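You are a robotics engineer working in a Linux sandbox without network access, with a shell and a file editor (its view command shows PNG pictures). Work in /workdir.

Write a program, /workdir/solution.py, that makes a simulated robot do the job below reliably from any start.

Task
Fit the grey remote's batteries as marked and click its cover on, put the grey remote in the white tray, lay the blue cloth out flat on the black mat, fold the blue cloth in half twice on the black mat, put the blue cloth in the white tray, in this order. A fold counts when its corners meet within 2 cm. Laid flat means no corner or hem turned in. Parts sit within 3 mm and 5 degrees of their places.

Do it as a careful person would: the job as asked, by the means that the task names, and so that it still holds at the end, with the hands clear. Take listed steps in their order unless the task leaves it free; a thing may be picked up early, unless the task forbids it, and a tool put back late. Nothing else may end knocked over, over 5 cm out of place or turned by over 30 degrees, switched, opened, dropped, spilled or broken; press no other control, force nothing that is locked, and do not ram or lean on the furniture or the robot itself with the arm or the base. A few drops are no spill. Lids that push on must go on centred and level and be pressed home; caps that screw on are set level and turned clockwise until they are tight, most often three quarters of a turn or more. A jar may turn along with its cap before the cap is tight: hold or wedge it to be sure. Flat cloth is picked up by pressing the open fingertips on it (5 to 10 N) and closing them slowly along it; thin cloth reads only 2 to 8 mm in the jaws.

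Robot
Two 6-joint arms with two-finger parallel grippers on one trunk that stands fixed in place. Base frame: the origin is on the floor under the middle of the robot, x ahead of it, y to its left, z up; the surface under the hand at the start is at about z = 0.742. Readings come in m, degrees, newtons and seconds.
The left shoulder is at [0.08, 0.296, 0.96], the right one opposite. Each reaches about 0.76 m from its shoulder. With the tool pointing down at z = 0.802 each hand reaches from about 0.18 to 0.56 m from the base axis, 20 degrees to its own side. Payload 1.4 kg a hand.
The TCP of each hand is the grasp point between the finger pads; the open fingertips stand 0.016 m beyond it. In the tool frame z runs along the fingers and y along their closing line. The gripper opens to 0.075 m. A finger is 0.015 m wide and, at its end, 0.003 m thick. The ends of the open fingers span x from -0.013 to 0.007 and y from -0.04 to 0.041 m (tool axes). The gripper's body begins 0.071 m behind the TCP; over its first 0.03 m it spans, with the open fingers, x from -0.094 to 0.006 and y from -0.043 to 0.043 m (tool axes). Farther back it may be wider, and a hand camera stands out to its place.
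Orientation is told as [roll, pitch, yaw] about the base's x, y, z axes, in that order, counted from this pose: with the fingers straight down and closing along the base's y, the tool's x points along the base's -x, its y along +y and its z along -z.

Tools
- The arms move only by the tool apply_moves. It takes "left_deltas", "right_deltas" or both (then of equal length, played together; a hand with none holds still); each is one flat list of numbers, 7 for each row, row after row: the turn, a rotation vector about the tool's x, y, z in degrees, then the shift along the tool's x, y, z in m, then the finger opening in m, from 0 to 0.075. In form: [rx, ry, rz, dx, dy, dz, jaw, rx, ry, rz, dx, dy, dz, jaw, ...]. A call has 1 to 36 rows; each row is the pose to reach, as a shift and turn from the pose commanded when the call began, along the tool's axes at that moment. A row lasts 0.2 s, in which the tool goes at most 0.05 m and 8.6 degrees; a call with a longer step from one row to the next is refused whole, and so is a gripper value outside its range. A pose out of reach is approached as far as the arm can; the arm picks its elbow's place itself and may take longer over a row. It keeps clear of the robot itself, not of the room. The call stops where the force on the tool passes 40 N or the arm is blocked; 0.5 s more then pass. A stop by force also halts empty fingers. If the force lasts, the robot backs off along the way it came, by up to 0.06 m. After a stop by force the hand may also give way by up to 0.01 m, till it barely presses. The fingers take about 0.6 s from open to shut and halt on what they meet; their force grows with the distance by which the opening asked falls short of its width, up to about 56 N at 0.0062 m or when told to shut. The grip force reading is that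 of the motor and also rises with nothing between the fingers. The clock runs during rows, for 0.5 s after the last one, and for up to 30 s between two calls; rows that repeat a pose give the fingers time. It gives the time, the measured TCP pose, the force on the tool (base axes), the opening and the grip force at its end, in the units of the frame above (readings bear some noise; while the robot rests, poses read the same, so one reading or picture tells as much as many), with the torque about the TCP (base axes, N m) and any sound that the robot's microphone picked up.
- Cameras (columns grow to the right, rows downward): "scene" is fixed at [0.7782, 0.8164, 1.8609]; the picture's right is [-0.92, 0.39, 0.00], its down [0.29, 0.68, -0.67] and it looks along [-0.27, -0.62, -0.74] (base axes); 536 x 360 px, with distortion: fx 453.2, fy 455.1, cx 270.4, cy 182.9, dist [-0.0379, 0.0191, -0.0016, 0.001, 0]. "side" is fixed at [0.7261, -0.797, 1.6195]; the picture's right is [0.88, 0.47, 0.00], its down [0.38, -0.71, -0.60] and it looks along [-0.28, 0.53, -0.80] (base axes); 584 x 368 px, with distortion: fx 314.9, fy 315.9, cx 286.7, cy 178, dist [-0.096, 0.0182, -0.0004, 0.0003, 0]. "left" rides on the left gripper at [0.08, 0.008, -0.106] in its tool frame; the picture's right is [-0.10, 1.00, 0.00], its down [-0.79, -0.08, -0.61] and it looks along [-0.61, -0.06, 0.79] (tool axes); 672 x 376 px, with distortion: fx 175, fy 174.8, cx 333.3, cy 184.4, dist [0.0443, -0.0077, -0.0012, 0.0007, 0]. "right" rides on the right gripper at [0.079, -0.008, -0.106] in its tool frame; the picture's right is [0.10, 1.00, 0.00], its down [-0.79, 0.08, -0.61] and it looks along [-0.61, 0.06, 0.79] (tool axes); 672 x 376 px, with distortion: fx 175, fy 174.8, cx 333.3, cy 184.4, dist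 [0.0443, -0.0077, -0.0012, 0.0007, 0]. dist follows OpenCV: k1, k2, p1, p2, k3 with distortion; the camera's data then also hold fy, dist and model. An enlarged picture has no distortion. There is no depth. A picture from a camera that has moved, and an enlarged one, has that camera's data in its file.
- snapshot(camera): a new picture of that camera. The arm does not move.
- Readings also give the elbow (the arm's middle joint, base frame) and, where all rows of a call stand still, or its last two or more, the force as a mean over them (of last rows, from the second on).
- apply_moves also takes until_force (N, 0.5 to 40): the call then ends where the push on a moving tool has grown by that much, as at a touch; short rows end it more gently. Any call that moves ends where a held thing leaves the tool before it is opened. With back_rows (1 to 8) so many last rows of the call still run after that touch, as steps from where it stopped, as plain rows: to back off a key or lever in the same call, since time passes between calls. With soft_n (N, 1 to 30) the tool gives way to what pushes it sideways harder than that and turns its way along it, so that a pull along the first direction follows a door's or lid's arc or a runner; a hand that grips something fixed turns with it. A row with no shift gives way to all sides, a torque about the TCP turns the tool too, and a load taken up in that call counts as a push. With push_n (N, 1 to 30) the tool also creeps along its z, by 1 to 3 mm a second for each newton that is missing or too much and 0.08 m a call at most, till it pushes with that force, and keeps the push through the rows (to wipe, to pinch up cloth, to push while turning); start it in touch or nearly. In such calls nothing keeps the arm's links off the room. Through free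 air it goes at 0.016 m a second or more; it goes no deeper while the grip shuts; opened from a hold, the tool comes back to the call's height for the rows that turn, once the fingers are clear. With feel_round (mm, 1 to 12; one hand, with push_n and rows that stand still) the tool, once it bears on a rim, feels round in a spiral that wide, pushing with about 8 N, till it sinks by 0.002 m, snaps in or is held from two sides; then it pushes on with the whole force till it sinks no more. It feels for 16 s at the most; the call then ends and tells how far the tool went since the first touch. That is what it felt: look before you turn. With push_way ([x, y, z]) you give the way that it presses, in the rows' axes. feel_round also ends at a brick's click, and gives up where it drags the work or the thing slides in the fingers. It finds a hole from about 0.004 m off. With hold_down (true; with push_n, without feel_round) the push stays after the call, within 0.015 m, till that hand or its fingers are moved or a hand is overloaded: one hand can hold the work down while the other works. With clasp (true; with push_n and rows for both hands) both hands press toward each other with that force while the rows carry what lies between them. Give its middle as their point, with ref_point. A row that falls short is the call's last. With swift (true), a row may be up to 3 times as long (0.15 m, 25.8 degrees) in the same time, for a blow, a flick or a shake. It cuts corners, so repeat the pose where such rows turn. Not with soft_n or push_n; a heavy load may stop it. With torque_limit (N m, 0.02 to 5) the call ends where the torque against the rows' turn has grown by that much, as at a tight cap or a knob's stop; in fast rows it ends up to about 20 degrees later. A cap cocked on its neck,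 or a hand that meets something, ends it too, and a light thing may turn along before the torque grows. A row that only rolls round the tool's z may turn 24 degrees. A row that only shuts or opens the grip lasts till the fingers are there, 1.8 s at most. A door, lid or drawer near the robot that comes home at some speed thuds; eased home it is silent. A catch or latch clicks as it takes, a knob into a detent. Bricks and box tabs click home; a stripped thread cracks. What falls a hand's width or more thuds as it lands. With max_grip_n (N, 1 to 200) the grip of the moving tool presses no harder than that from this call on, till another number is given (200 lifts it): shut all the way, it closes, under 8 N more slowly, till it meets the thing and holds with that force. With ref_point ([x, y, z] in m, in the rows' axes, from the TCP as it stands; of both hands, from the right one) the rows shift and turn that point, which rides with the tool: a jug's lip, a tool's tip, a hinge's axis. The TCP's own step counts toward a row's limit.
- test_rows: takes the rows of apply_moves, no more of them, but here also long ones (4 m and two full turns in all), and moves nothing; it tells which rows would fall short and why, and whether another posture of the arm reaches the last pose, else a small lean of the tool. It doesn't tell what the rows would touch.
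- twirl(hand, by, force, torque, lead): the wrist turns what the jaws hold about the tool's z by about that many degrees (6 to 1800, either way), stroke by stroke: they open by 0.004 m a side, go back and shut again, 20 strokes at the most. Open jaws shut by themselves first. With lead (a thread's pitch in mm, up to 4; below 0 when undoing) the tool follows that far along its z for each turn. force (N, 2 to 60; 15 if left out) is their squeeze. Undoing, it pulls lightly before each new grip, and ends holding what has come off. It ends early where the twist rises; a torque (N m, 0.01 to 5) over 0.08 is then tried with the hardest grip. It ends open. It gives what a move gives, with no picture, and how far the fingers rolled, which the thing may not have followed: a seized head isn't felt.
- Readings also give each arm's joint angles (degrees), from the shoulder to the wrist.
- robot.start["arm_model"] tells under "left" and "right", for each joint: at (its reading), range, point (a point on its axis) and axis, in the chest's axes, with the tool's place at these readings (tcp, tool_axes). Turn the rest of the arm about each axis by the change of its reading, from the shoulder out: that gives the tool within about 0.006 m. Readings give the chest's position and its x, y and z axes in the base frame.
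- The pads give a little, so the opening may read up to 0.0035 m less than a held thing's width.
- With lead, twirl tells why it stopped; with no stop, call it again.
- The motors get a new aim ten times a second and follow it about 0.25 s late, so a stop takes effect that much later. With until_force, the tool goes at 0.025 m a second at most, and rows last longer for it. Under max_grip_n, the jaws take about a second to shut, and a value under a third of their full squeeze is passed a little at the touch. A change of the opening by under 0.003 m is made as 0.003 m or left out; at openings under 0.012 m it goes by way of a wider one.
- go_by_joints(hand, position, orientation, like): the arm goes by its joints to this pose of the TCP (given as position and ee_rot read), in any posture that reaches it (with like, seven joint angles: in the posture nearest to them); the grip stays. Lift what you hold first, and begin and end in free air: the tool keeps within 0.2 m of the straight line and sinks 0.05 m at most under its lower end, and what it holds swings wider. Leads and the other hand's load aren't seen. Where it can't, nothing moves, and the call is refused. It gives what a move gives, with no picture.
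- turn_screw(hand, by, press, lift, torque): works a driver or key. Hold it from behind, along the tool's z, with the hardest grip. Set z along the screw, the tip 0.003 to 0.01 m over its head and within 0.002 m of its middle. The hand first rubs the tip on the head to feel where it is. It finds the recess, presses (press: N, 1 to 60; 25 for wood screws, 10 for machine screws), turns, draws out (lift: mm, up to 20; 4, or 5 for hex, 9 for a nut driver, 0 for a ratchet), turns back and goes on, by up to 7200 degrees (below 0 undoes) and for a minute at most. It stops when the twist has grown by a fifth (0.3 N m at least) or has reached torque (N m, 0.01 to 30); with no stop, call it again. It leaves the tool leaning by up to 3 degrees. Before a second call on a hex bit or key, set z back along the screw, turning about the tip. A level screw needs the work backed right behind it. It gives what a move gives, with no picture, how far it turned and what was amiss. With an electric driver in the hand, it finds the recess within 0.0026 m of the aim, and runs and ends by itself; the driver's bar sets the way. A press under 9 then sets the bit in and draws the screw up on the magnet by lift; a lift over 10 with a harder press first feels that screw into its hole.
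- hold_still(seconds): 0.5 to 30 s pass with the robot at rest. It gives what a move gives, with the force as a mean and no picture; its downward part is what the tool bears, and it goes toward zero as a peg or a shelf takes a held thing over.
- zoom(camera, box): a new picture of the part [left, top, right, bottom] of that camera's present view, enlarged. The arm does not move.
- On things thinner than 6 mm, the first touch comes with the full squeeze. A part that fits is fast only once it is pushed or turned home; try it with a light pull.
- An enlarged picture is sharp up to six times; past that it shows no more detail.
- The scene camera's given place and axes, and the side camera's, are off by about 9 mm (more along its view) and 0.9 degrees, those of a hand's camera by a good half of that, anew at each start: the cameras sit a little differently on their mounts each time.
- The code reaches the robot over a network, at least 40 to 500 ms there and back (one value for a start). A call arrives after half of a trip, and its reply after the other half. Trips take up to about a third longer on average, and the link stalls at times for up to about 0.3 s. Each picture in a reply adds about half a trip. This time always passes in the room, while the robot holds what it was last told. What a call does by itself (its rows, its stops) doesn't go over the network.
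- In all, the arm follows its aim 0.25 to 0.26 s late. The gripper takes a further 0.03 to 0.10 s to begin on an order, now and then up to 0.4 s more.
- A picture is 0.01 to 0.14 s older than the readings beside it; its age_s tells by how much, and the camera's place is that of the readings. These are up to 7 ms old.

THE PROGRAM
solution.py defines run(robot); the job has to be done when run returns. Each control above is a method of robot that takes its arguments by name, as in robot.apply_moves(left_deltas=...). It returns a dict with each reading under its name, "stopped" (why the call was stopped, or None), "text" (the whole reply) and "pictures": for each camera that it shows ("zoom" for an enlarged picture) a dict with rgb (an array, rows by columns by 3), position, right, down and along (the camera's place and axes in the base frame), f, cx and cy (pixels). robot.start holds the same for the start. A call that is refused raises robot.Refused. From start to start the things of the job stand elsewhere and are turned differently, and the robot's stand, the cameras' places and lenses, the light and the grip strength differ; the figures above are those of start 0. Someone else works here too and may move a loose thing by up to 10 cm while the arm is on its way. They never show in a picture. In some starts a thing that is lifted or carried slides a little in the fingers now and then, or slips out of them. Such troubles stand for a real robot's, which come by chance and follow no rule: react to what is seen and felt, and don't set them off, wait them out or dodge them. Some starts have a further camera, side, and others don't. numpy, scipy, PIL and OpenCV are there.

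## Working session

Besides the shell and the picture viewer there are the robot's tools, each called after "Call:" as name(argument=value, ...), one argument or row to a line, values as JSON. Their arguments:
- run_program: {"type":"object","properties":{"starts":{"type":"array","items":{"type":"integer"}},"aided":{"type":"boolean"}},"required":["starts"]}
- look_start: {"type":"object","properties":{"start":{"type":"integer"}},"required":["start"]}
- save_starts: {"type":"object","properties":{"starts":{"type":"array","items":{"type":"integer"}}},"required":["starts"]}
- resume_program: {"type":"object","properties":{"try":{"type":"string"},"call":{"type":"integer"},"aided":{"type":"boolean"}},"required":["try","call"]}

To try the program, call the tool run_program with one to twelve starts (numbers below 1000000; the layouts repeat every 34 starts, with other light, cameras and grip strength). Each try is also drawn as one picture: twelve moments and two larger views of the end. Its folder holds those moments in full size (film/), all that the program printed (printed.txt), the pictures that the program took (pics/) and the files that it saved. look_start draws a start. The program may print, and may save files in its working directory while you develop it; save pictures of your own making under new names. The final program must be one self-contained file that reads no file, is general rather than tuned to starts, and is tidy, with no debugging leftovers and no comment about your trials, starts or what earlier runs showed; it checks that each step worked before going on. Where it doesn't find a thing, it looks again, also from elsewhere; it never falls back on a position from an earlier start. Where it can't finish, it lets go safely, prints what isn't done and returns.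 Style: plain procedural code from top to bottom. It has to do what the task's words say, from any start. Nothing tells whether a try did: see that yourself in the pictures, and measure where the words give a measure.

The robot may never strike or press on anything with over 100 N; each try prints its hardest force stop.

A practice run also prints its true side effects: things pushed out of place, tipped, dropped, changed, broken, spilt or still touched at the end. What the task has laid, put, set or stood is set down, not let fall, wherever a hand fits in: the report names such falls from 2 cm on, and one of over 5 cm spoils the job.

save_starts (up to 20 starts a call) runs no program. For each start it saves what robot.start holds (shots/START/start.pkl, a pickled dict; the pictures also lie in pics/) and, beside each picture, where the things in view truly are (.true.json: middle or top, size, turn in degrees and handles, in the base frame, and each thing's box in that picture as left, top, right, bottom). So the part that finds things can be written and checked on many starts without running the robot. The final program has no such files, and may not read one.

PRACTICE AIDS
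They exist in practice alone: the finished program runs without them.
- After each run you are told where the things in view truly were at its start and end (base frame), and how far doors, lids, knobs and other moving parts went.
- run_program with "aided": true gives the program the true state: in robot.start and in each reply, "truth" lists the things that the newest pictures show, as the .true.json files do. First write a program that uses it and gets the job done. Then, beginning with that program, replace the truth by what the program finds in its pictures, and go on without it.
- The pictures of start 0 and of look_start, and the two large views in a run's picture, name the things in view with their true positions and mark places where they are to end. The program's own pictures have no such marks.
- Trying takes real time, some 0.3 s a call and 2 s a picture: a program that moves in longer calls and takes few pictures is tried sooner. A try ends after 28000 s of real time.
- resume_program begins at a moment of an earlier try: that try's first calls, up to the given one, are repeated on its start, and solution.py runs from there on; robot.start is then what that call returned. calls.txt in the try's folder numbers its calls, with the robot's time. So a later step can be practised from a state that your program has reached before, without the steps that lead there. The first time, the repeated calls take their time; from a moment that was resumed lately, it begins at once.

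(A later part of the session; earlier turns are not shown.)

```bash
cd /workdir; cat src/60_see.py src/70_hold.py src/80_cloth.py
```

```text
# ---------------------------------------------------------------- seeing the cloth

CLOTH = 0.31  # the length of its sides
BLUE = 0.075  # from this share of blue on, a pixel shows the cloth


def square(middle, half):
    return at_height(middle, MAT_Z) + box_corners((-half, half), (-half, half), [0])


def blue_maps(views, grid):
    return np.array([sample(shades(view, 0.6).blue, project(view, grid)) for view in views])


def footprint(views):
    """The largest patch of the table that every camera which sees it shows as blue; None if there is none."""
    grid = np.dstack([TABLE, np.full(TABLE.shape[:2], MAT_Z + 0.002)])
    maps = blue_maps(views, grid)
    blue = ~(maps < BLUE).any(0) & (maps > BLUE).any(0) & S.table
    count, labels, stats, _ = cv2.connectedComponentsWithStats(blue.astype(np.uint8))
    if count < 2 or stats[1:, 4].max() * CELL ** 2 < 0.04 * CLOTH ** 2:
        return None
    mask = labels == 1 + stats[1:, 4].argmax()
    contour = max(cv2.findContours(mask.astype(np.uint8), cv2.RETR_EXTERNAL, cv2.CHAIN_APPROX_NONE)[0], key=len)[::-1, 0]
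    rim = grid[contour[:, 1], contour[:, 0]]
    rim = (np.roll(rim, 1, 0) + 2 * rim + np.roll(rim, -1, 0)) / 4
    length = np.r_[0, np.cumsum(np.linalg.norm(np.roll(rim, -1, 0) - rim, axis=1))]
    rim = np.column_stack([np.interp(np.arange(0, length[-1], CELL), length[:-1], rim[:, k], period=length[-1]) for k in range(3)])
    return SimpleNamespace(points=grid[mask], middle=grid[mask].mean(0), rim=rim, corners=corners_of(rim),
                           area=mask.sum() * CELL ** 2 / CLOTH ** 2)


def corners_of(rim):
    """The places where an outline juts out, counter-clockwise: their tip, inward way, angle and bluntness."""
    ahead, behind = unit(np.roll(rim, -10, 0) - rim), unit(np.roll(rim, 10, 0) - rim)
    bend = 180 - np.degrees(np.arctan2(np.cross(ahead, behind)[:, 2], (ahead * behind).sum(1))) % 360
    bend += np.linspace(0, 1e-6, len(bend))
    corners = []
    for k in np.flatnonzero(bend > 25):
        if bend[k] == np.take(bend, range(k - 10, k + 11), mode="wrap").max():
            near, far = (np.take(rim, [k + n, k - n], 0, mode="wrap") for n in (4, 18))
            sides = unit(far - near)
            along = np.linalg.lstsq(np.column_stack([sides[0], -sides[1]]), near[1] - near[0], rcond=None)[0]
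            corners.append(SimpleNamespace(tip=rim[k], inward=unit((far - rim[k]).sum(0)), blunt=np.linalg.norm(near[0] + along[0] * sides[0] - rim[k]),
                                           angle=np.degrees(np.arccos(np.clip(sides[0] @ sides[1], -1, 1)))))
    return corners


def stand_back():
    """Lift both hands to where their cameras overlook the mat."""
    paths = {}
    for hand in HANDS:
        rise(hand, 0.85)
        resync(hand)
        point = at_height(place(S.mat) + [-0.17, 0.21 * SIDE[hand], 0], 1.03)
        point = np.clip(point, [0.28, -0.38, 0], [0.34, 0.3, 2])
        paths[hand] = swing(hand, leaning(hand, point, 0.7 * heading(place(S.mat) - point), 12 * unit(at_height(place(S.mat) - point, 0))))
    if not follow(paths, {hand: OPEN for hand in HANDS}, pause=2):
        raise Failed("an arm was stopped on its way")


def survey():
    """The cloth's footprint, if it lies on the mat or close to it."""
    stand_back()
    views = [look_closely(name, square(place(S.mat), 0.25)) for name in S.lens]
    cloth = footprint(views)
    draw_survey(cloth, views)
    return cloth if cloth and np.abs(carry(inv(S.mat), cloth.middle)[:2]).max() < 0.2 else None


def find_heap():
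    """Find the cloth anywhere on the table, looking from more and more places."""
    for hand in HANDS:
        for pose in [None] + vantage_poses(hand):
            if pose is not None:
                park(OTHER[hand])
                travel(hand, pose, pause=2)
            views = [look(name) for name in S.lens]
            cloth = footprint(views)
            draw_survey(cloth, views)
            if cloth and cloth.area > 0.1:
                return cloth
    raise Failed("the blue cloth was not found")


def blue_near(hand, guess, reach):
    """The points within reach of `guess` where the hand's camera shows the cloth."""
    steps = np.arange(-reach, reach, 0.001)
    grid = at_height(guess, MAT_Z + 0.002) + box_corners(steps, steps, [0])
    grid = grid[np.linalg.norm((grid - guess)[:, :2], axis=1) < reach]
    view = look_closely(hand, square(guess, reach)); LAST[:] = [view]
    points = grid[blue_maps([view], grid)[0] > 0.11]
    if len(points) < 100:
        raise Failed("the cloth is not where it was")
    return points


def tip_of(points, guess, inward):
    """The point near `guess` that juts out farthest against the way `inward`."""
    return points[np.argsort(points @ inward + 0.1 * np.linalg.norm(points - guess, axis=1))[:5]].mean(0)


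def corner_at(cloth, point):
    return min(cloth.corners, key=lambda corner: np.linalg.norm((corner.tip - point)[:2]))


def four_corners(cloth):
    """The corners of the rectangle about the cloth, counter-clockwise from the near left one, and its own tips nearest to them."""
    box = np.insert(cv2.boxPoints(cv2.minAreaRect(cloth.rim[:, :2].astype(np.float32))), 2, cloth.middle[2], 1)
    angles = [(heading(point - cloth.middle) - 90) % 360 for point in box]
    box = box[np.argsort(angles)]
    return box, np.array([cloth.rim[np.linalg.norm(cloth.rim - point, axis=1).argmin()] for point in box])


def is_rectangle(cloth, long, short, slack):
    """Whether the cloth lies on the mat as a rectangle with about these sides."""
    box, tips = four_corners(cloth)
    sides = np.linalg.norm(tips - np.roll(tips, 1, 0), axis=1)
    sides = np.roll(sides, int(sides[1] + sides[3] > sides[0] + sides[2]))
    fill = cloth.area * CLOTH ** 2 / cv2.contourArea(tips[:, :2].astype(np.float32))
    DBG('  rect', np.round(sides * 1000), 'fill %.2f' % fill, 'box', np.round(np.linalg.norm(box - tips, axis=1) * 1000))
    on_mat = np.abs(carry(inv(S.mat), cloth.rim)[:, :2]).max() < MAT_SIZE / 2
    return on_mat and np.abs(sides - [long, short] * 2).max() < slack and abs(fill - 1) < slack / short + 0.02
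# ---------------------------------------------------------------- handling the cloth

OUTSIDE = 0.009  # to scoop up a hem, one fingertip comes down this far outside it and the other on the cloth
LENGTH = 0.285  # the cloth hangs this far down from two hands that hold its hem


def tips_of(pose):
    return carry(pose, [0, 0, TIP])


def swung(pose, tilt):
    """A pose turned about its fingertips, so that they point along `tilt` by as many degrees more as it is long."""
    return shift(tips_of(pose)) @ twist(np.cross(tilt, Z)) @ shift(-tips_of(pose)) @ pose


def reaching(hand, pose, margin=2):
    """A pose swung outward as far as the arm's reach demands."""
    out = unit(at_height(tips_of(pose) - SHOULDER[hand], 0))
    enough = first((lean for lean in range(0, 121, 8) if room(hand, swung(pose, lean * out)) > margin),
                   f"the {hand} hand cannot reach {np.round(place(pose), 2)}")
    options = (swung(pose, lean * out) for lean in range(max(enough - 7, 0), enough + 1))
    return next(option for option in options if room(hand, option) > margin)


def leaning(hand, point, yaw, tilt=np.zeros(3)):
    """The pose with the fingertips at a point, as near to this yaw and tilt as the arm can."""
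    azimuth = heading(point - SHOULDER[hand])
    return reaching(hand, swung(by_tips(tool(point, azimuth + np.clip(wrap(yaw - azimuth), -100, 100))), tilt), 5)


def arm_balls(hand, pose):
    return np.vstack(balls(hand, joints_for(hand, pose)))


def pinch_pose(hand, point, yaw, beside=None):
    """The most upright pose of this yaw with both fingertips on the table about a point; None if there is none."""
    if abs(wrap(yaw - heading(point - SHOULDER[hand]))) < 110:
        for lean in sorted(range(-20, 55, 5), key=abs):
            pose = by_tips(tool(at_height(point, MAT_Z) + 0.007 * abs(np.sin(np.radians(lean))) * (Z + way(yaw)), yaw, lean))
            if room(hand, pose) > 4 and joints_for(hand, pose)[2] > 32 and clearance(hand, pose) > 0.006:
                if beside is None or apart(arm_balls(hand, pose), arm_balls(OTHER[hand], beside)) > 0.005:
                    return pose
    return None


def scoop_pose(hand, points, scoop, beside=None):
    """The pose for a scoop: its fingers close along `inward`, on a line that passes `depth` behind the corner's tip."""
    through = scoop.corner.tip + scoop.depth * scoop.corner.inward
    ahead, aside = (points - through) @ scoop.inward, (points - through) @ np.cross(Z, scoop.inward)
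    hem = ahead[(np.abs(aside) < 0.009) & (ahead > -scoop.depth - 0.015)].min(initial=0)
    middle = through + (hem - OUTSIDE + scoop.opening / 2) * scoop.inward
    return pinch_pose(hand, middle, heading(scoop.inward) + 90 * scoop.sense, beside)


def scoop_at(corner, inward, sense, depth=0.031, opening=0.04, layers=1):
    """A way to take a corner. sense: whether the hand faces to the left (1) or to the right (-1) of the way `inward`."""
    return SimpleNamespace(corner=corner, inward=inward, sense=sense, depth=depth, opening=opening, layers=layers)


def check_holds():
    if min(gap(hand) for hand in S.holds) < 0.0008:
        raise Failed("the cloth slipped out of the fingers")


def nip(hand, pose, opening, inward=np.zeros(3), layers=1):
    """Press the open fingertips on the table, close them slowly along it and lift what they have caught a little.

    The finger on the side `inward` pins the layers where it is, and the hand rolls so that the other one stays down
    on the table and takes them all along. Returns where the fingertips met, or None if they are empty."""
    def closed_to(jaw, up=0.0):
        return reaching(hand, shift(inward * (opening - jaw) / 2 + up * Z) @ swung(pose, np.degrees(0.001 * max(layers - 2, 0) / opening) * inward))

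    glide(hand, closed_to(opening, 0.045), opening)
    go(hand, closed_to(opening, 0.012), step=0.012, pause=1)
    settle(hand, closed_to(opening, 0.012), 0.002, 2, 0.004)
    go(hand, closed_to(opening, -0.003), step=0.005, pause=1); peek(hand)
    press(hand, 8)
    push = bearing(hand, S.link[hand], 3 * inward - 8 * Z) - joints_for(hand, closed_to(opening))
    for _ in range(3):
        jaws = [*np.arange(gap(hand) - 0.005, 0.008, -0.005), 0]
        if play({hand: [joints_for(hand, closed_to(jaw)) + push for jaw in jaws]}, {hand: jaws}, max_grip_n=200):
            break
    grip(hand, 0, max_grip_n=45); DBG('   closed at', np.round((place(now(hand)) - place(closed_to(0))) * 1000, 1))
    met = tips_of(now(hand))
    press(hand, 0)
    go(hand, closed_to(0, 0.012), step=0.006)
    resync(hand); peek(hand); DBG('  nip', hand, opening, 'gap', gap(hand))
    return met if gap(hand) > 0.0008 else None


def hover(hand, pose, opening, subject):
    """Go to a place above a pinch from which the camera also sees the point `subject`."""
    backward = unit(at_height(pose[:3, 0], 0))
    above = shift(0.06 * Z + max((subject - tips_of(pose)) @ backward - 0.012, 0) * backward) @ pose
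    rise(hand, MAT_Z + 0.05)
    travel(hand, reaching(hand, above), opening, pause=1)


def take(hand, cloth, scoop, leeway=0.03):
    """Scoop up a corner, after a close look at where it lies by now. Returns how wide a hem the fingers hold."""
    corner, points = scoop.corner, cloth.points
    beside = aim(OTHER[hand]) if S.holds else None
    for _ in range(3):
        pose = scoop_pose(hand, points, scoop, beside)
        if pose is None:
            break
        hover(hand, pose, scoop.opening, corner.tip)
        points = blue_near(hand, corner.tip, 0.03 + scoop.depth)
        tip = tip_of(points[np.linalg.norm(points - corner.tip, axis=1) < 0.045], corner.tip, corner.inward); mark(LAST[0], [corner.tip, tip])
        if np.linalg.norm(tip - corner.tip) > leeway:
            raise Failed("the cloth has moved")
        corner.tip = tip
        pose = scoop_pose(hand, points, scoop, beside)
        met = None if pose is None else nip(hand, pose, scoop.opening, scoop.inward, scoop.layers)
        if met is not None:
            S.holds.append(hand)
            return (met - tips_of(pose)) @ scoop.inward + scoop.opening / 2 - OUTSIDE
        scoop.opening, scoop.depth, leeway = min(scoop.opening + 0.01, OPEN), scoop.depth + 0.004, 0.04
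    raise Failed("the cloth could not be pinched")


def hold_poses(middle, facing, span, roll):
    """The poses of the hands that hold the cloth up across the way `facing`, with their tips swung that way by `roll`.

    Two hands stand `span` apart, and lean away from each other when they are close."""
    poses = {}
    for hand in S.holds:
        across = SIDE[hand] * way(facing + 90) * (len(S.holds) - 1)
        yaw = facing + 90 * SIDE[hand] * (1 if len(S.holds) == 1 else -1)
        for less in np.arange(roll, -1, -4):
            poses[hand] = leaning(hand, middle + across * span / 2, yaw, less * way(facing) - across * np.interp(span, (0.08, 0.24), (38, 0)))
            if clearance(hand, poses[hand]) > 0.008:
                break
    return poses


def station(point, height, facing, span=0.0, roll=0.0):
    return np.r_[at_height(point, MAT_Z + height), facing, span, roll]


def lead(*stations, step=0.025, pause=0):
    """Lead the held cloth through stations."""
    paths = {hand: [] for hand in S.holds}
    for goal in stations:
        count = int(np.linalg.norm((goal - S.station) * [1, 1, 1, 0.004, 1, 0.002]) / step) + 1
        for row in np.linspace(S.station, goal, count + 1)[1:]:
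            for hand, pose in hold_poses(row[:3], *row[3:]).items():
                paths[hand].append(joints_for(hand, pose))
        S.station = goal
    done = follow(paths, pause=pause)
    check_holds()
    if not done:
        raise Failed("an arm was stopped while it led the cloth")


def raise_holds(facing=None, height=0.09):
    """Lift the pinched cloth a little, bringing the hands into their carrying attitudes."""
    tips = np.array([fingertips(hand) for hand in HANDS if hand in S.holds])
    facing = wrap(heading(tips[0] - tips[-1]) - 90) if facing is None else facing
    S.station = station(np.maximum(tips.mean(0), [0.33, -1, 0]), height, facing, 0.95 * np.linalg.norm(tips[0] - tips[-1]))
    paths = {hand: swing(hand, pose) for hand, pose in hold_poses(S.station[:3], *S.station[3:]).items()}
    count = max(len(path) for path in paths.values()) + 2
    follow({hand: list(np.linspace(S.goal[hand], path[-1], count)[1:]) for hand, path in paths.items()})
    check_holds()


def measured_span():
    return np.linalg.norm(tips_of(now("left")) - tips_of(now("right")))


def stretch():
    """Draw the hands apart till the cloth holds them back, and return the span at which it is just taut."""
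    for span in np.arange(S.station[4] + 0.015, 0.43, 0.018):
        lead(np.r_[S.station[:4], span, 0], pause=1)
        if measured_span() < span - 0.012:
            break
    DBG('   span', round(measured_span(), 3))
    return measured_span() - 0.004


def let_go():
    """Open the fingers a little and draw them off backward, so that the hem unrolls."""
    middle, facing, span, roll = S.station[:3], *S.station[3:]
    ways = [hold_poses(middle - back * way(facing) + up * Z, facing, span, part * roll) for back, up, part in ((0.015, 0.012, 1), (0.02, 0.055, 0.5))]
    hands, S.holds = S.holds, []
    play({hand: [S.command[hand]] * 2 for hand in hands}, {hand: max(gap(hand) + 0.012, 0.016) for hand in hands})
    follow({hand: line(hand, [poses[hand] for poses in ways], 0.012) for hand in hands})


# ---------------------------------------------------------------- folding and stowing the cloth

def work_middle():
    """Where the cloth is laid: on the mat, a little toward where both arms reach best."""
    return at_height(place(S.mat) + np.clip([0.44, -0.03, 0] - place(S.mat), -0.03, 0.03), MAT_Z)


def near_corners(cloth):
    """The cloth's near left and near right corner, and the way across the edge between them, into the cloth."""
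    left, right = four_corners(cloth)[1][:2]
    inward = np.cross(Z, unit(right - left))
    return [SimpleNamespace(tip=tip, inward=unit(inward + unit(other - tip))) for tip, other in ((left, right), (right, left))], inward


def hang_up(middle):
    """Lift the cloth that both hands hold clear of the mat, and return the span at which it is taut."""
    raise_holds()
    lead(station(middle, LENGTH + 0.04, 0, S.station[4]))
    return stretch()


def fold_once(cloth):
    """Hang the cloth up by its near hem, lay its lower half down away from the robot and bring the hem back over it."""
    corners, inward = near_corners(cloth)
    hems = [take(hand, cloth, scoop_at(corner, inward, -SIDE[hand])) for hand, corner in zip(HANDS, corners)]; tc('taken')
    near = at_height(work_middle(), MAT_Z)
    near[0] = max(S.mat[0, 3] - 0.17, 0.33)
    span = hang_up(near - 0.04 * X); tc('hung')
    for _ in range(3):
        lead(*(station(near + along * X, height, 0, span) for along, height in
               ((-0.04, LENGTH + 0.04), (-0.04, LENGTH + 0.013), (0.235, 0.108), (0.26, 0.088))), step=0.018)
        lead(station(near + 0.16 * X, 0.122, 0, span), station(near + 0.075 * X, 0.06, 0, span), step=0.015, pause=1); tc('draped')
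        tips = []
        for hand in HANDS:
            guess = near + 0.01 * X + SIDE[hand] * CLOTH / 2 * Y
            tips.append(tip_of(blue_near(hand, guess, 0.065), guess, way(-SIDE[hand] * 45))); mark(LAST[0], [guess, tips[-1]])
        DBG('  bottom', np.round(np.array(tips) - near, 3).tolist(), np.round(hems, 3))
        if np.linalg.norm(tips[0] - tips[1]) > CLOTH - 0.02 and abs(tips[0][0] - tips[1][0]) < 0.025:
            break
        lead(station(near + 0.1 * X, LENGTH + 0.04, 0, span))
    else:
        raise Failed("the cloth's lower corners do not come to lie flat")
    left, right = (tip + (hem - 0.002) * X for tip, hem in zip(tips, hems))
    middle, facing = (left + right) / 2, heading(left - right) - 90
    lead(station(middle, 0.03, facing, span, 40), station(middle, 0.008, facing, span, 40), step=0.012, pause=1); tc('placed')
    let_go()


def fold_again(cloth):
    """Scoop up both layers by the near left corner, and turn the left half over like a page."""
    (left, right), inward = near_corners(cloth)
    across = np.cross(inward, Z)
    park("left")
    hem = take("right", cloth, scoop_at(left, across, 1, P.d2, P.o2, 2), 0.015); tc('taken')
    start, facing = fingertips("right"), heading(-across)
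    end = start + ((right.tip - start) @ across - hem + 0.008) * across
    DBG('  hem', hem)
    S.station = station(start, 0.012, facing)
    arc = [station(start + (end - start) * (1 - np.cos(np.radians(angle))) / 2, 0.014 + P.h * np.sin(np.radians(angle)), facing, 0,
                   np.interp(angle, (0, 80, 130, 180), (0, 80, 80, 52))) for angle in np.linspace(13, 180, 14)]
    lead(*arc[:7], step=0.02); scene(cloth.middle + 0.05 * Z)
    lead(*arc[7:], step=0.02, pause=1); tc('placed'); peek('right')
    let_go()


def stow_cloth(cloth):
    """Hang the folded cloth up by its open side, all layers in one pinch, and lay it into the tray beside the remote."""
    tray = find_tray()
    (_, corner), inward = near_corners(cloth)
    hem = take("right", cloth, scoop_at(corner, np.cross(Z, inward), -1, P.d3, P.o3, 4), 0.015); tc('taken')
    aside = CLOTH / 4 - (fingertips("right") - corner.tip) @ inward
    S.station = station(fingertips("right"), 0.012, heading(inward) + 90)
    facing = 90 + wrap(yaw_of(tray), 180)
    middle = carry(tray, [-0.03, 0, 0]) + aside * way(facing + 90)
    length = CLOTH / 2 - hem
    lead(station(cloth.middle - aside * inward, 0.19, S.station[3]), station(middle, 0.19, facing), pause=1); tc('carried'); scene(S.station[:3] - 0.1 * Z)
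    if tray_has_moved():
        raise Failed("the tray has moved")
    end = middle - (CLOTH / 4 - hem) * way(facing)
    lead(station(end + length * way(facing), length + 0.04, facing), station(end + length * way(facing), length + 0.012, facing),
         station(end + 0.03 * way(facing), 0.07, facing, 0, 25), station(end, 0.016, facing, 0, 25), step=0.012, pause=1); tc('placed'); scene(middle)
    let_go()
```

```bash
cd /workdir; cat src/30_camera.py; cat dev/dbg.py dev/e7.py dev/e9.py
```

```text
# ---------------------------------------------------------------- cameras

def lens_of(picture):
    matrix = np.array([[picture["f"], 0, picture["cx"]], [0, picture.get("fy") or picture["f"], picture["cy"]], [0, 0, 1]])
    distortion = np.zeros(5) if picture.get("dist") is None else np.array(picture["dist"], float)
    return SimpleNamespace(matrix=matrix, distortion=distortion, size=np.array(picture["rgb"].shape[1::-1]))


def given_pose(picture):
    u, _, v = np.linalg.svd(np.column_stack([picture["right"], picture["down"], picture["along"]]))
    pose = shift(picture["position"])
    pose[:3, :3] = u @ v
    return pose


def mount(hand, errors=None):
    """The camera's true pose in the tool frame."""
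    errors = S.errors[hand] if errors is None else errors
    return shift(errors[12:15] / 1000) @ twist(errors[15:18]) @ S.mount[hand]


def camera(name):
    """A view without a picture: where a camera now stands, and its lens."""
    pose = now(name) @ mount(name) if name in HANDS else S.fixed[name]
    return SimpleNamespace(name=name, pose=pose, lens=S.lens[name])


def view_of(name, picture):
    if name in HANDS:
        note_joints(name, given_pose(picture) @ inv(S.mount[name]))
    view = camera(name)
    view.rgb, view.lens = picture["rgb"], lens_of(picture)
    view.arms = {hand: (S.link[hand].copy(), gap(hand)) for hand in HANDS}
    return view


def look(name):
    return view_of(name, listen(S.robot.snapshot(camera=name))["pictures"][name])


def look_closely(name, points):
    """An enlarged picture that holds the given points, as far as the camera sees them."""
    view = camera(name)
    pixels = project(view, points)
    pixels = np.clip(pixels[np.isfinite(pixels[:, 0])], 0, view.lens.size)
    if not len(pixels):
        return look(name)
    low, high = pixels.min(0), pixels.max(0)
    half = view.lens.size / 2 * np.clip(((high - low + 2) / view.lens.size).max(), 1 / 6, 1)
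    if half[0] > view.lens.size[0] / 2.4:
        return look(name)
    middle = np.clip((low + high) / 2, half, view.lens.size - half)
    box = [int(round(v)) for v in (*(middle - half), *(middle + half))]
    return view_of(name, listen(S.robot.zoom(camera=name, box=box))["pictures"]["zoom"])


def pixels_of(lens, local):
    """Pixels of points given in the camera's own axes; NaN far outside its field."""
    depth = np.where(local[..., 2] > 0.35 * np.linalg.norm(local, axis=-1), local[..., 2], np.nan)
    x, y = local[..., 0] / depth, local[..., 1] / depth
    k1, k2, p1, p2, k3 = lens.distortion
    r2 = x * x + y * y
    scale = 1 + r2 * (k1 + r2 * (k2 + r2 * k3))
    x, y = x * scale + 2 * p1 * x * y + p2 * (r2 + 2 * x * x), y * scale + p1 * (r2 + 2 * y * y) + 2 * p2 * x * y
    return np.stack([lens.matrix[0, 0] * x + lens.matrix[0, 2], lens.matrix[1, 1] * y + lens.matrix[1, 2]], -1)


def project(view, points):
    return pixels_of(view.lens, carry(inv(view.pose), points))


def rays(view, pixels):
    flat = cv2.undistortPoints(np.asarray(pixels, float).reshape(-1, 1, 2), view.lens.matrix, view.lens.distortion)[:, 0]
    return unit(np.column_stack([flat, np.ones(len(flat))]) @ view.pose[:3, :3].T)


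def on_plane(view, pixels, z):
    along = rays(view, pixels)
    return place(view.pose) + along * ((z - view.pose[2, 3]) / along[:, 2:])


def sample(image, pixels):
    """Image values at pixels; NaN outside the picture."""
    pixels = np.nan_to_num(pixels, nan=-9.0)
    return map_coordinates(image, [pixels[..., 1], pixels[..., 0]], order=1, cval=np.nan, output=np.float32)


def gripper_hulls(opening):
    """Convex pieces, in the tool frame, that enclose the fingers and the gripper's body."""
    fingers = [np.vstack([box_corners((-0.009, 0.008), (side * (opening / 2 - 0.001), side * (opening / 2 + 0.005)), [TIP + 0.001]),
                          box_corners((-0.075, 0.01), (side * (opening / 2 - 0.002), side * (opening / 2 + 0.04)), [-0.06])])
               for side in (-1, 1)]
    return fingers + [box_corners((-0.096, 0.008), (-0.05, 0.05), (-0.05, -0.2))]


def cover_up(mask, view, hull):
    """Mark the pixels that a convex body hides."""
    mixed = hull[:, None, None] + (hull[None, :, None] - hull[:, None, None]) * np.linspace(0, 0.5, 7)[:, None]
    pixels = project(view, mixed.reshape(-1, 3))
    pixels = pixels[np.isfinite(pixels[:, 0])]
    if len(pixels) > 2:
        cv2.fillConvexPoly(mask, cv2.convexHull(np.round(pixels).astype(np.int32)), 1)


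def hidden_by_robot(view):
    """Mask of the pixels that the grippers, the arms and their platform may hide."""
    mask = np.zeros(view.rgb.shape[:2], np.uint8)
    for hand, (q, opening) in view.arms.items():
        pose = true_pose(hand, q)
        hulls = [carry(pose, hull) for hull in gripper_hulls(opening)]
        if hand != view.name:
            ball = box_corners(*[(-0.035, 0.035)] * 3)
            joints = chain(hand, q)[1]
            hulls += [np.vstack([ball + a, ball + b]) for a, b in zip(joints[:4], joints[1:5])]
            hulls.append(carry(pose, box_corners((0, 0.1), (-0.02, 0.02), (-0.09, -0.14))))
        else:
            hulls += [carry(footing(hand, S.errors[hand]), box_corners((0.05, 0.167), (y, y + 0.11), PLATFORM[:, 2]))
                      for y in np.arange(-0.44, 0.4, 0.11)]
        for hull in hulls:
            cover_up(mask, view, hull)
    return mask > 0


def shades(view, blur=0.8):
    """Brightness and colour shares of a picture, NaN where the robot hides the room."""
    rgb = cv2.GaussianBlur(view.rgb.astype(np.float32), (0, 0), blur) / S.tint[view.name] + 2
    rgb[hidden_by_robot(view)] = np.nan
    red, green, blue = np.moveaxis(rgb / rgb.sum(2, keepdims=True), 2, 0)
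    greenness = green - (red + blue) / 2
    return SimpleNamespace(light=rgb.mean(2), green=greenness, blue=blue - red - 0.35 * greenness, red=red - green,
                           pale=rgb.min(2) / np.nanpercentile(rgb[::4, ::4, 1], 80))


def outline(size_x, size_y, count, margin=0.03):
    """Points along the edges of a centred rectangle, and the outward direction at each."""
    along = np.linspace(margin - 0.5, 0.5 - margin, count)
    points, outward = [], []
    for direction in (X, Y, -X, -Y):
        points.append((direction / 2 + np.outer(along, np.cross(Z, direction))) * [size_x, size_y, 0])
        outward.append(np.tile(direction, (count, 1)))
    return np.vstack(points), np.vstack(outward)


def find_edges(image, middle, normal, reach, or_falls=False):
    """Where the image rises most steeply along each normal, within `reach` pixels, and by how much."""
    offsets = np.arange(-reach - 2, reach + 2.1, 0.5)
    profile = sample(image, middle[:, None] + offsets[:, None] * normal[:, None])
    slope = np.nan_to_num(profile[:, 4:] - profile[:, :-4])
    slope = np.abs(slope) if or_falls else slope
    best = slope.argmax(1)
    near = np.abs(np.arange(slope.shape[1]) - best[:, None]) < 5
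    weight = np.clip(slope - 0.6 * slope.max(1, keepdims=True), 0, None) * near
    offset = (weight * offsets[2:-2]).sum(1) / (weight.sum(1) + 1e-9)
    usable = (best > 0) & (best < slope.shape[1] - 1) & np.isfinite(profile).all(1)
    return middle + offset[:, None] * normal, np.where(usable, slope.max(1), 0)


def edge_misses(view, pose, points, found, normal):
    return np.nan_to_num(((project(view, carry(pose, points)) - found) * normal).sum(1))


# ---------------------------------------------------------------- calibration on the mat

ERROR_MEAN = np.r_[0, 0, 0.2, -1, 0, 0, -4, 0, -0.5, 0, -0.85, 0, np.zeros(6)]
ERROR_SPREAD = np.r_[0.4, 0.4, 0.4, 2.2, 2.2, 2.2, 20, 20, 4, 0.3, 0.4, 1, 4, 4, 4, 0.3, 0.3, 0.3]
MAT_EDGE, MAT_OUT = outline(MAT_SIZE, MAT_SIZE, 60)
MAT_EDGE[:, 2] = TABLE_Z - MAT_Z  # the outline that shows is the mat's foot


def mat_contrast(view, green, pose, band=0.014):
    """How well a mat at `pose` shows as a colourless square within the green top."""
    outer = sample(green, project(view, carry(pose, MAT_EDGE + band * MAT_OUT)))
    inner = sample(green, project(view, carry(pose, MAT_EDGE - band * MAT_OUT)))
    return np.nansum(np.clip(outer, 0, 0.07) - np.clip(inner, 0, 0.07))


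def mat_edges(view, seen, pose, reach):
    image = seen.green if reach > 4 else np.log(seen.light)
    middle = project(view, carry(pose, MAT_EDGE))
    along = unit(project(view, carry(pose, MAT_EDGE + 0.001 * np.cross(Z, MAT_OUT))) - middle)
    normal = along[:, ::-1] * [-1, 1]
    found, strength = find_edges(image, middle, normal, reach)
    good = (strength > 0) & (sample(seen.green, found + 3 * normal) > 0.045) & (np.abs(sample(seen.green, found - 3 * normal)) < 0.035)
    return MAT_EDGE[good], found[good], normal[good]


def learn_tint(view):
    """The mat is grey, so its colour in a picture is the camera's colour cast."""
    pixels = project(view, carry(S.mat, MAT_EDGE * 0.9))
    colour = np.array([np.nanmedian(sample(view.rgb[..., k], pixels)) for k in range(3)], np.float32)
    S.tint[view.name] = colour / colour.mean()


def pose_from_mat(view, reaches=(10, 5, 2.5, 2.5)):
    """The camera pose at which the mat's edges fit the picture, and how firmly they fix it; None if they don't."""
    seen, step = shades(view), np.zeros(6)
    trial = SimpleNamespace(lens=view.lens, pose=view.pose)

    def misses(step):
        trial.pose = view.pose @ nudge(step)
        return np.r_[edge_misses(trial, S.mat, *edges), step / [50, 50, 50, 10, 10, 10]]

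    for reach in reaches:
        trial.pose = view.pose @ nudge(step)
        edges = mat_edges(trial, seen, S.mat, reach)
        if len(edges[0]) < 50:
            return None
        fit = least_squares(misses, step, loss="cauchy", f_scale=reach / 8)
        step = fit.x
    if np.median(np.abs(fit.fun)) > 0.3:
        return None
    spread = np.linalg.inv(fit.jac.T @ fit.jac) * 0.3 ** 2 + np.diag([0.3, 0.3, 0.3, 0.06, 0.06, 0.06]) ** 2
    return view.pose @ nudge(step), np.linalg.cholesky(np.linalg.inv(spread)).T


def find_mat(views):
    """Search the table for the mat in the fixed cameras' pictures, then correct their poses by it."""
    cell = 0.005
    xs, ys = np.arange(0, 1.0, cell), np.arange(-0.7, 0.7, cell)
    grid = np.stack([*np.meshgrid(xs, ys), np.full((len(ys), len(xs)), MAT_Z)], -1)
    green = sum(np.nan_to_num(np.clip(sample(shades(view).green, project(view, grid)), 0, 0.07) - 0.035) for view in views)
    best = (-np.inf, None)
    for yaw in range(-45, 45, 3):
        kernel = np.zeros((131, 131), np.float32)
        for size, value in ((MAT_SIZE + 0.05, 1), (MAT_SIZE, -1), (MAT_SIZE - 0.05, -0.15)):
            corners = cv2.boxPoints(((65, 65), (size / cell, size / cell), yaw))
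            cv2.fillConvexPoly(kernel, np.round(corners).astype(np.int32), value)
        _, score, _, (i, j) = cv2.minMaxLoc(cv2.filter2D(green, -1, kernel, borderType=cv2.BORDER_CONSTANT))
        if score > best[0]:
            best = (score, shift(xs[i], ys[j], MAT_Z) @ turn(2, yaw))
    S.mat = best[1]
    for reach in (10, 5):
        edges = [(view, mat_edges(view, shades(view), S.mat, reach)) for view in views]
        fit = least_squares(lambda v: np.concatenate([v / 99] + [edge_misses(view, S.mat @ nudge([*v[:2], 0, 0, 0, v[2]]), *found)
                                                               for view, found in edges]), np.zeros(3), loss="soft_l1", f_scale=3)
        S.mat = S.mat @ nudge([*fit.x[:2], 0, 0, 0, fit.x[2]])
    fits = {view.name: pose_from_mat(view) for view in views}
    for view in views:
        learn_tint(view)
    S.fixed.update({name: fit[0] for name, fit in fits.items() if fit})
    return any(fits.values())


def park(hand, jaw=None):
    travel(hand, tool([0.27, 0.42 * SIDE[hand], 1.0], 10 * SIDE[hand], 10), jaw)


def calibration_poses(hand):
    """Poses of very unlike attitudes, each placed so that the hand's camera sees much of the mat."""
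    side, edge = SIDE[hand], carry(S.mat, MAT_EDGE[::4])
    towards = heading(place(S.mat) - SHOULDER[hand])
    spots = box_corners(np.arange(0.3, 0.56, 0.06), side * np.arange(-0.12, 0.25, 0.06), (0.89, 0.94, 1.0))

    def edges_in_view(pose):
        trial = SimpleNamespace(lens=S.lens[hand], pose=pose @ mount(hand))
        pixels = project(trial, edge) / trial.lens.size
        inside = (np.abs(pixels - 0.5) < 0.47).all(1) & ((pixels[:, 1] < 0.42) | (np.abs(pixels[:, 0] - 0.5) > 0.24))
        return np.sqrt(inside.reshape(4, -1).sum(1)).sum()

    for twisted, lean, sideways in ((0, 10, 0), (-45, 20, 15), (-90, -15, -15), (-40, -25, 0),
                                    (0, -20, -25), (45, -15, 20), (90, 0, -10), (20, 25, 0)):
        attitude = turn(2, towards + side * twisted) @ turn(0, side * sideways) @ tool([0, 0, 0], 0, lean)
        poses = [pose for pose in (shift(spot) @ attitude for spot in spots) if room(hand, pose) > 6]
        if poses:
            yield max(poses, key=edges_in_view)


def calibrate(hand):
    """Fit the arm's joint offsets and its mount and camera errors to several views of the mat."""
    sightings = []

    def misses(errors):
        parts = [(errors - ERROR_MEAN) / ERROR_SPREAD]
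        for q, pose, weight in sightings:
            off = inv(pose) @ true_pose(hand, q, errors) @ mount(hand, errors)
            parts.append(weight @ np.r_[place(off) * 1000, twist_of(off)])
        return np.concatenate(parts)

    for pose in calibration_poses(hand):
        travel(hand, pose, pause=3)
        view = look(hand)
        if not sightings:
            green, q, start = shades(view, 2).green, S.link[hand], view.pose
            guesses = [true_pose(hand, q + np.r_[0, 0, 0, offset]) @ mount(hand) for offset in box_corners(*[range(-6, 7, 2)] * 3)]
            view.pose = max(guesses, key=lambda guess: mat_contrast(SimpleNamespace(lens=view.lens, pose=guess), green, S.mat))
        fit = pose_from_mat(view)
        if fit:
            view.pose = fit[0]
            learn_tint(view)
            sightings.append((S.link[hand].copy(), *fit))
            S.errors[hand] = least_squares(misses, S.errors[hand], loss="soft_l1", f_scale=2, x_scale=ERROR_SPREAD, max_nfev=12).x
    DBG('calib', hand, len(sightings), np.round(S.errors[hand], 2), np.round(np.abs(misses(S.errors[hand])[18:]).reshape(-1, 6).max(1), 1))
    if len(sightings) < 3:
        raise Failed(f"the {hand} camera could not be calibrated on the mat")


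def get_bearings():
    for hand in HANDS:
        resync(hand)
    follow({hand: swing(hand, tool([0.27, 0.42 * SIDE[hand], 1.0], 10 * SIDE[hand], 10)) for hand in HANDS}, pause=2)
    if not find_mat([look(name) for name in S.fixed]):
        raise Failed("the black mat was not found")
    for hand in ("right", "left"):
        calibrate(hand)
        park(hand)


# ---- development helpers
import pickle, time, os, sys, traceback
np.set_printoptions(precision=4,suppress=True,linewidth=170)
T0=time.time()
def DBG(*a):
    with open('log.txt','a') as f: print('[%5.0f|%4.0f]'%(S.reading['t'],time.time()-T0),*a,file=f)
def save_state(name):
    pickle.dump({k:v for k,v in S.__dict__.items() if k not in('robot',)},open(name+'.pkl','wb'))
    DBG('STATE',name,'call',S.robot.calls)
class Spy:
    def __init__(s,robot,calls=0): s.r=robot;s.calls=calls;s.start=robot.start;s.Refused=robot.Refused;s.last=robot.start;s.truth={}; s.keep(robot.start)
    def keep(s,r):
        for n in {t['name'] for t in r.get('truth',[])}: s.truth[n]=[t for t in r['truth'] if t['name']==n]
    def __getattr__(s,n):
        def f(**k):
            s.calls+=1;r=getattr(s.r,n)(**k);s.last=r;s.keep(r)
            if n not in('snapshot','zoom','test_rows'):
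                ex=[l for l in r['text'].split('\n') if not l.startswith(('t:','left_','right_','chest','left joints','right joints','stops so far'))]
                if ex: DBG('   >> call',s.calls,ex)
            return r
        return f
def load_state(robot,path,calls):
    S.__dict__.update(pickle.load(open(path,'rb')));S.robot=Spy(robot,calls)
def truth(name): return S.robot.truth.get(name)
def show(h,tag=''):
    a,n=aim(h),now(h);r=S.reading
    DBG(tag,h,'p',place(n),'err',np.round((place(n)-place(a))*1000,1),np.round(twist_of(n@inv(a)),1),'F',r[h+'_contact_force'],'gap',gap(h),r[h+'_finger_force'],'q',np.round(S.motor[h]))
def keep(view,name):
    pickle.dump(view,open(name+'.view','wb'));cv2.imwrite(name+'.png',view.rgb[...,::-1]);return view
def guard(f):
    def run(robot):
        try: f(robot)
        except Exception: DBG(traceback.format_exc())
    return run
def W(p):
    m=truth('black mat')[0]['top']; return carry(S.mat@turn(2,wrap(-yaw_of(S.mat),90)+yaw_of(S.mat))@shift(-np.array(m)),p)
def tcorners(): return W(np.array(truth('blue cloth')[0]['own_corners']))
def tcloth(tag=''):
    c=truth('blue cloth')[0];DBG(tag,'cloth',np.round(tcorners(),3).tolist(),'open',c['lies_open'],'top',c['top_z'])
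def shot(name,cam,centre,half=0.22):
    v=look_closely(cam,np.array(centre)+box_corners(*[(-half*.7,half*.7)]*3));return keep(v,name)
def overlay(view,things,name=None):
    im=view.rgb[...,::-1].copy()
    for pose,pieces in things:
        for piece in pieces:
            for p in silhouette(view,pose,piece,4)[1]:
                if np.isfinite(p).all(): cv2.circle(im,tuple(np.round(p).astype(int).tolist()),0,(0,255,255),-1)
    if name: cv2.imwrite(name+'.png',im)
    return im
NK=[0]
def keep_fit(view,things):
    NK[0]+=1;overlay(view,[(p,THINGS[n].pieces) for p,n in things],'f%02d'%NK[0])
    pickle.dump((SimpleNamespace(**{k:v for k,v in view.__dict__.items() if k!='shades'}),things),open('f%02d.view'%NK[0],'wb'))
def tparts():
    look('scene');r=truth('grey remote')[0];R=shift(r['centre'])@turn(2,r['yaw']+180)@shift(0,0,-.011)
    DBG('TRUE',[(n[:3],np.round(carry(inv(R),t['centre'])*1000).tolist(),round(wrap(t['yaw']-r['yaw']+180)),t['tilt']) for n in('red battery','battery cover') for t in truth(n) or []])
def save_state(name):
    pickle.dump({k:v for k,v in S.__dict__.items() if k not in('robot','views')},open(name+'.pkl','wb'))
    DBG('STATE',name,'call',S.robot.calls)
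def rec(tag,goal):
    h=S.load.hand;DBG('  ',tag,np.round(place(inv(S.place['remote']@shift(place(goal)))@now(h)@S.load.held)*1000,1),S.reading[h+'_contact_force'])
def tparts():
    if not S.robot.truth: return
    look('scene');r=truth('grey remote')[0];R=shift(r['centre'])@turn(2,r['yaw']+180)@shift(0,0,-.011)
    DBG('TRUE',[(n[:3],np.round(carry(inv(R),t['centre'])*1000).tolist(),round(wrap(t['yaw']-r['yaw']+180)),t['tilt']) for n in('red battery','battery cover') for t in truth(n) or []])
NP=[0]
def pic(im,kind):
    NP[0]+=1;cv2.imwrite('%s%03d.png'%(kind,NP[0]),im);return NP[0]
def mark(view,points):
    im=view.rgb[...,::-1].copy()
    for p,c in zip(points,((0,255,255),(0,0,255),(0,255,0),(255,0,255))):
        if p is not None and np.isfinite(project(view,np.array([p]))).all(): cv2.circle(im,tuple(np.round(project(view,np.array([p]))[0]).astype(int).tolist()),4,c,-1)
    pic(im,'m')
PEEK=[True]
def peek(hand):
    if PEEK[0]: mark(look_closely(hand,carry(now(hand),box_corners((-0.035,0.035),(-0.04,0.04),(TIP,)))),carry(now(hand),box_corners((0,),(-gap(hand)/2,gap(hand)/2),(TIP,))))
def draw_survey(cloth,views):
    m=place(S.mat) if cloth is None or np.abs(cloth.middle-place(S.mat))[:2].max()<.2 else cloth.middle
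    c=.0014;st=np.arange(.27,-.27,-c);g=np.stack(np.broadcast_arrays(m[0]+st[:,None],m[1]+st[None],MAT_Z+.002),-1)
    tops=[np.stack([sample(v.rgb[...,k].astype(np.float32),project(v,g)) for k in(2,1,0)],-1) for v in views]
    im=np.nan_to_num(tops[[v.name for v in views].index('scene')]).astype(np.uint8)
    px=lambda p:(int(round((m[1]+.27-p[1])/c)),int(round((m[0]+.27-p[0])/c)))
    t=truth('blue cloth')
    if t:
        for p in tcorners(): cv2.circle(im,px(p),5,(0,0,255),1)
    if cloth:
        for p in cloth.rim[::2]: cv2.circle(im,px(p),0,(255,255,255),-1)
        for k,v in enumerate(cloth.corners): cv2.circle(im,px(v.tip),2,(0,255,255),-1);cv2.putText(im,str(k),px(v.tip-.02*v.inward+[-.005,.005,0]),0,.45,(0,255,255),1)
        cv2.putText(im,'%.2f'%cloth.area+(' (%.2f)'%t[0]['lies_open'] if t else ''),(5,im.shape[0]-8),0,.6,(255,255,255),1)
    n=pic(im,'s');pickle.dump((cloth,tcorners() if t else None,t,S.mat,[SimpleNamespace(**{k:v for k,v in w.__dict__.items() if k!='shades'}) for w in views]),open('s%03d.sv'%n,'wb'))
    if cloth: DBG('SURVEY',n,'area %.2f'%cloth.area,[(k,round(v.angle),round(v.blunt*1000)) for k,v in enumerate(cloth.corners)])
def tc(tag):
    if not S.robot.truth: return
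    look('scene');p=tcorners();c=truth('blue cloth')[0]
    DBG(tag,np.round(p*1000-[0,0,742]).astype(int).tolist(),'open',c['lies_open'],'top',round(c['top_z']*1000-742),'d',sorted(round(np.linalg.norm(p[i]-p[j])*1000) for i in range(4) for j in range(i)))
def old_state(robot,path,calls):
    load_state(robot,path,calls);S.tint={n:np.ones(3,np.float32) for n in S.lens};S.heard=[];S.holds=[]
    for n in S.lens: learn_tint(look(n))
    S.table=within(S.mat,.3,.5)
LAST=[]
def scene(c,h=.16):
    if PEEK[0]: pic(shot('x','scene',c,h).rgb[...,::-1],'m')
P=SimpleNamespace(d2=.08,o2=.045,d3=.07,o3=.055,h=.1)
@guard
def run(robot):
    n=int(os.getcwd().split('/')[-1][:3]);P.d2,P.o2={1:(.038,.04),0:(.055,.04)}[n%2]
    load_state(robot,'/workdir/runs/067_start1/half.pkl',273);S.holds=[];S.place={};S.load=None
    DBG(P);c=survey()
    fold_again(c);tc('off')
    c=survey();DBG(is_rectangle(c,CLOTH/2,CLOTH/2,.02));scene(c.middle,.12);save_state('quarter')


@guard
def run(robot):
    st=int(os.getcwd().split('start')[-1])
    begin(Spy(robot));get_bearings();save_state('cal')
    S.place={};S.filled=[];S.load=None;S.table=table_cells(look_over())
    attempt(read_slots)
    for slot in(1,-1): attempt(fit_part,'battery',slot)
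    save_state('two')
    attempt(fit_part,'cover',0);save_state('closed')
    attempt(stow_remote);park('right');save_state('stowed')
    search('right','remote')
```

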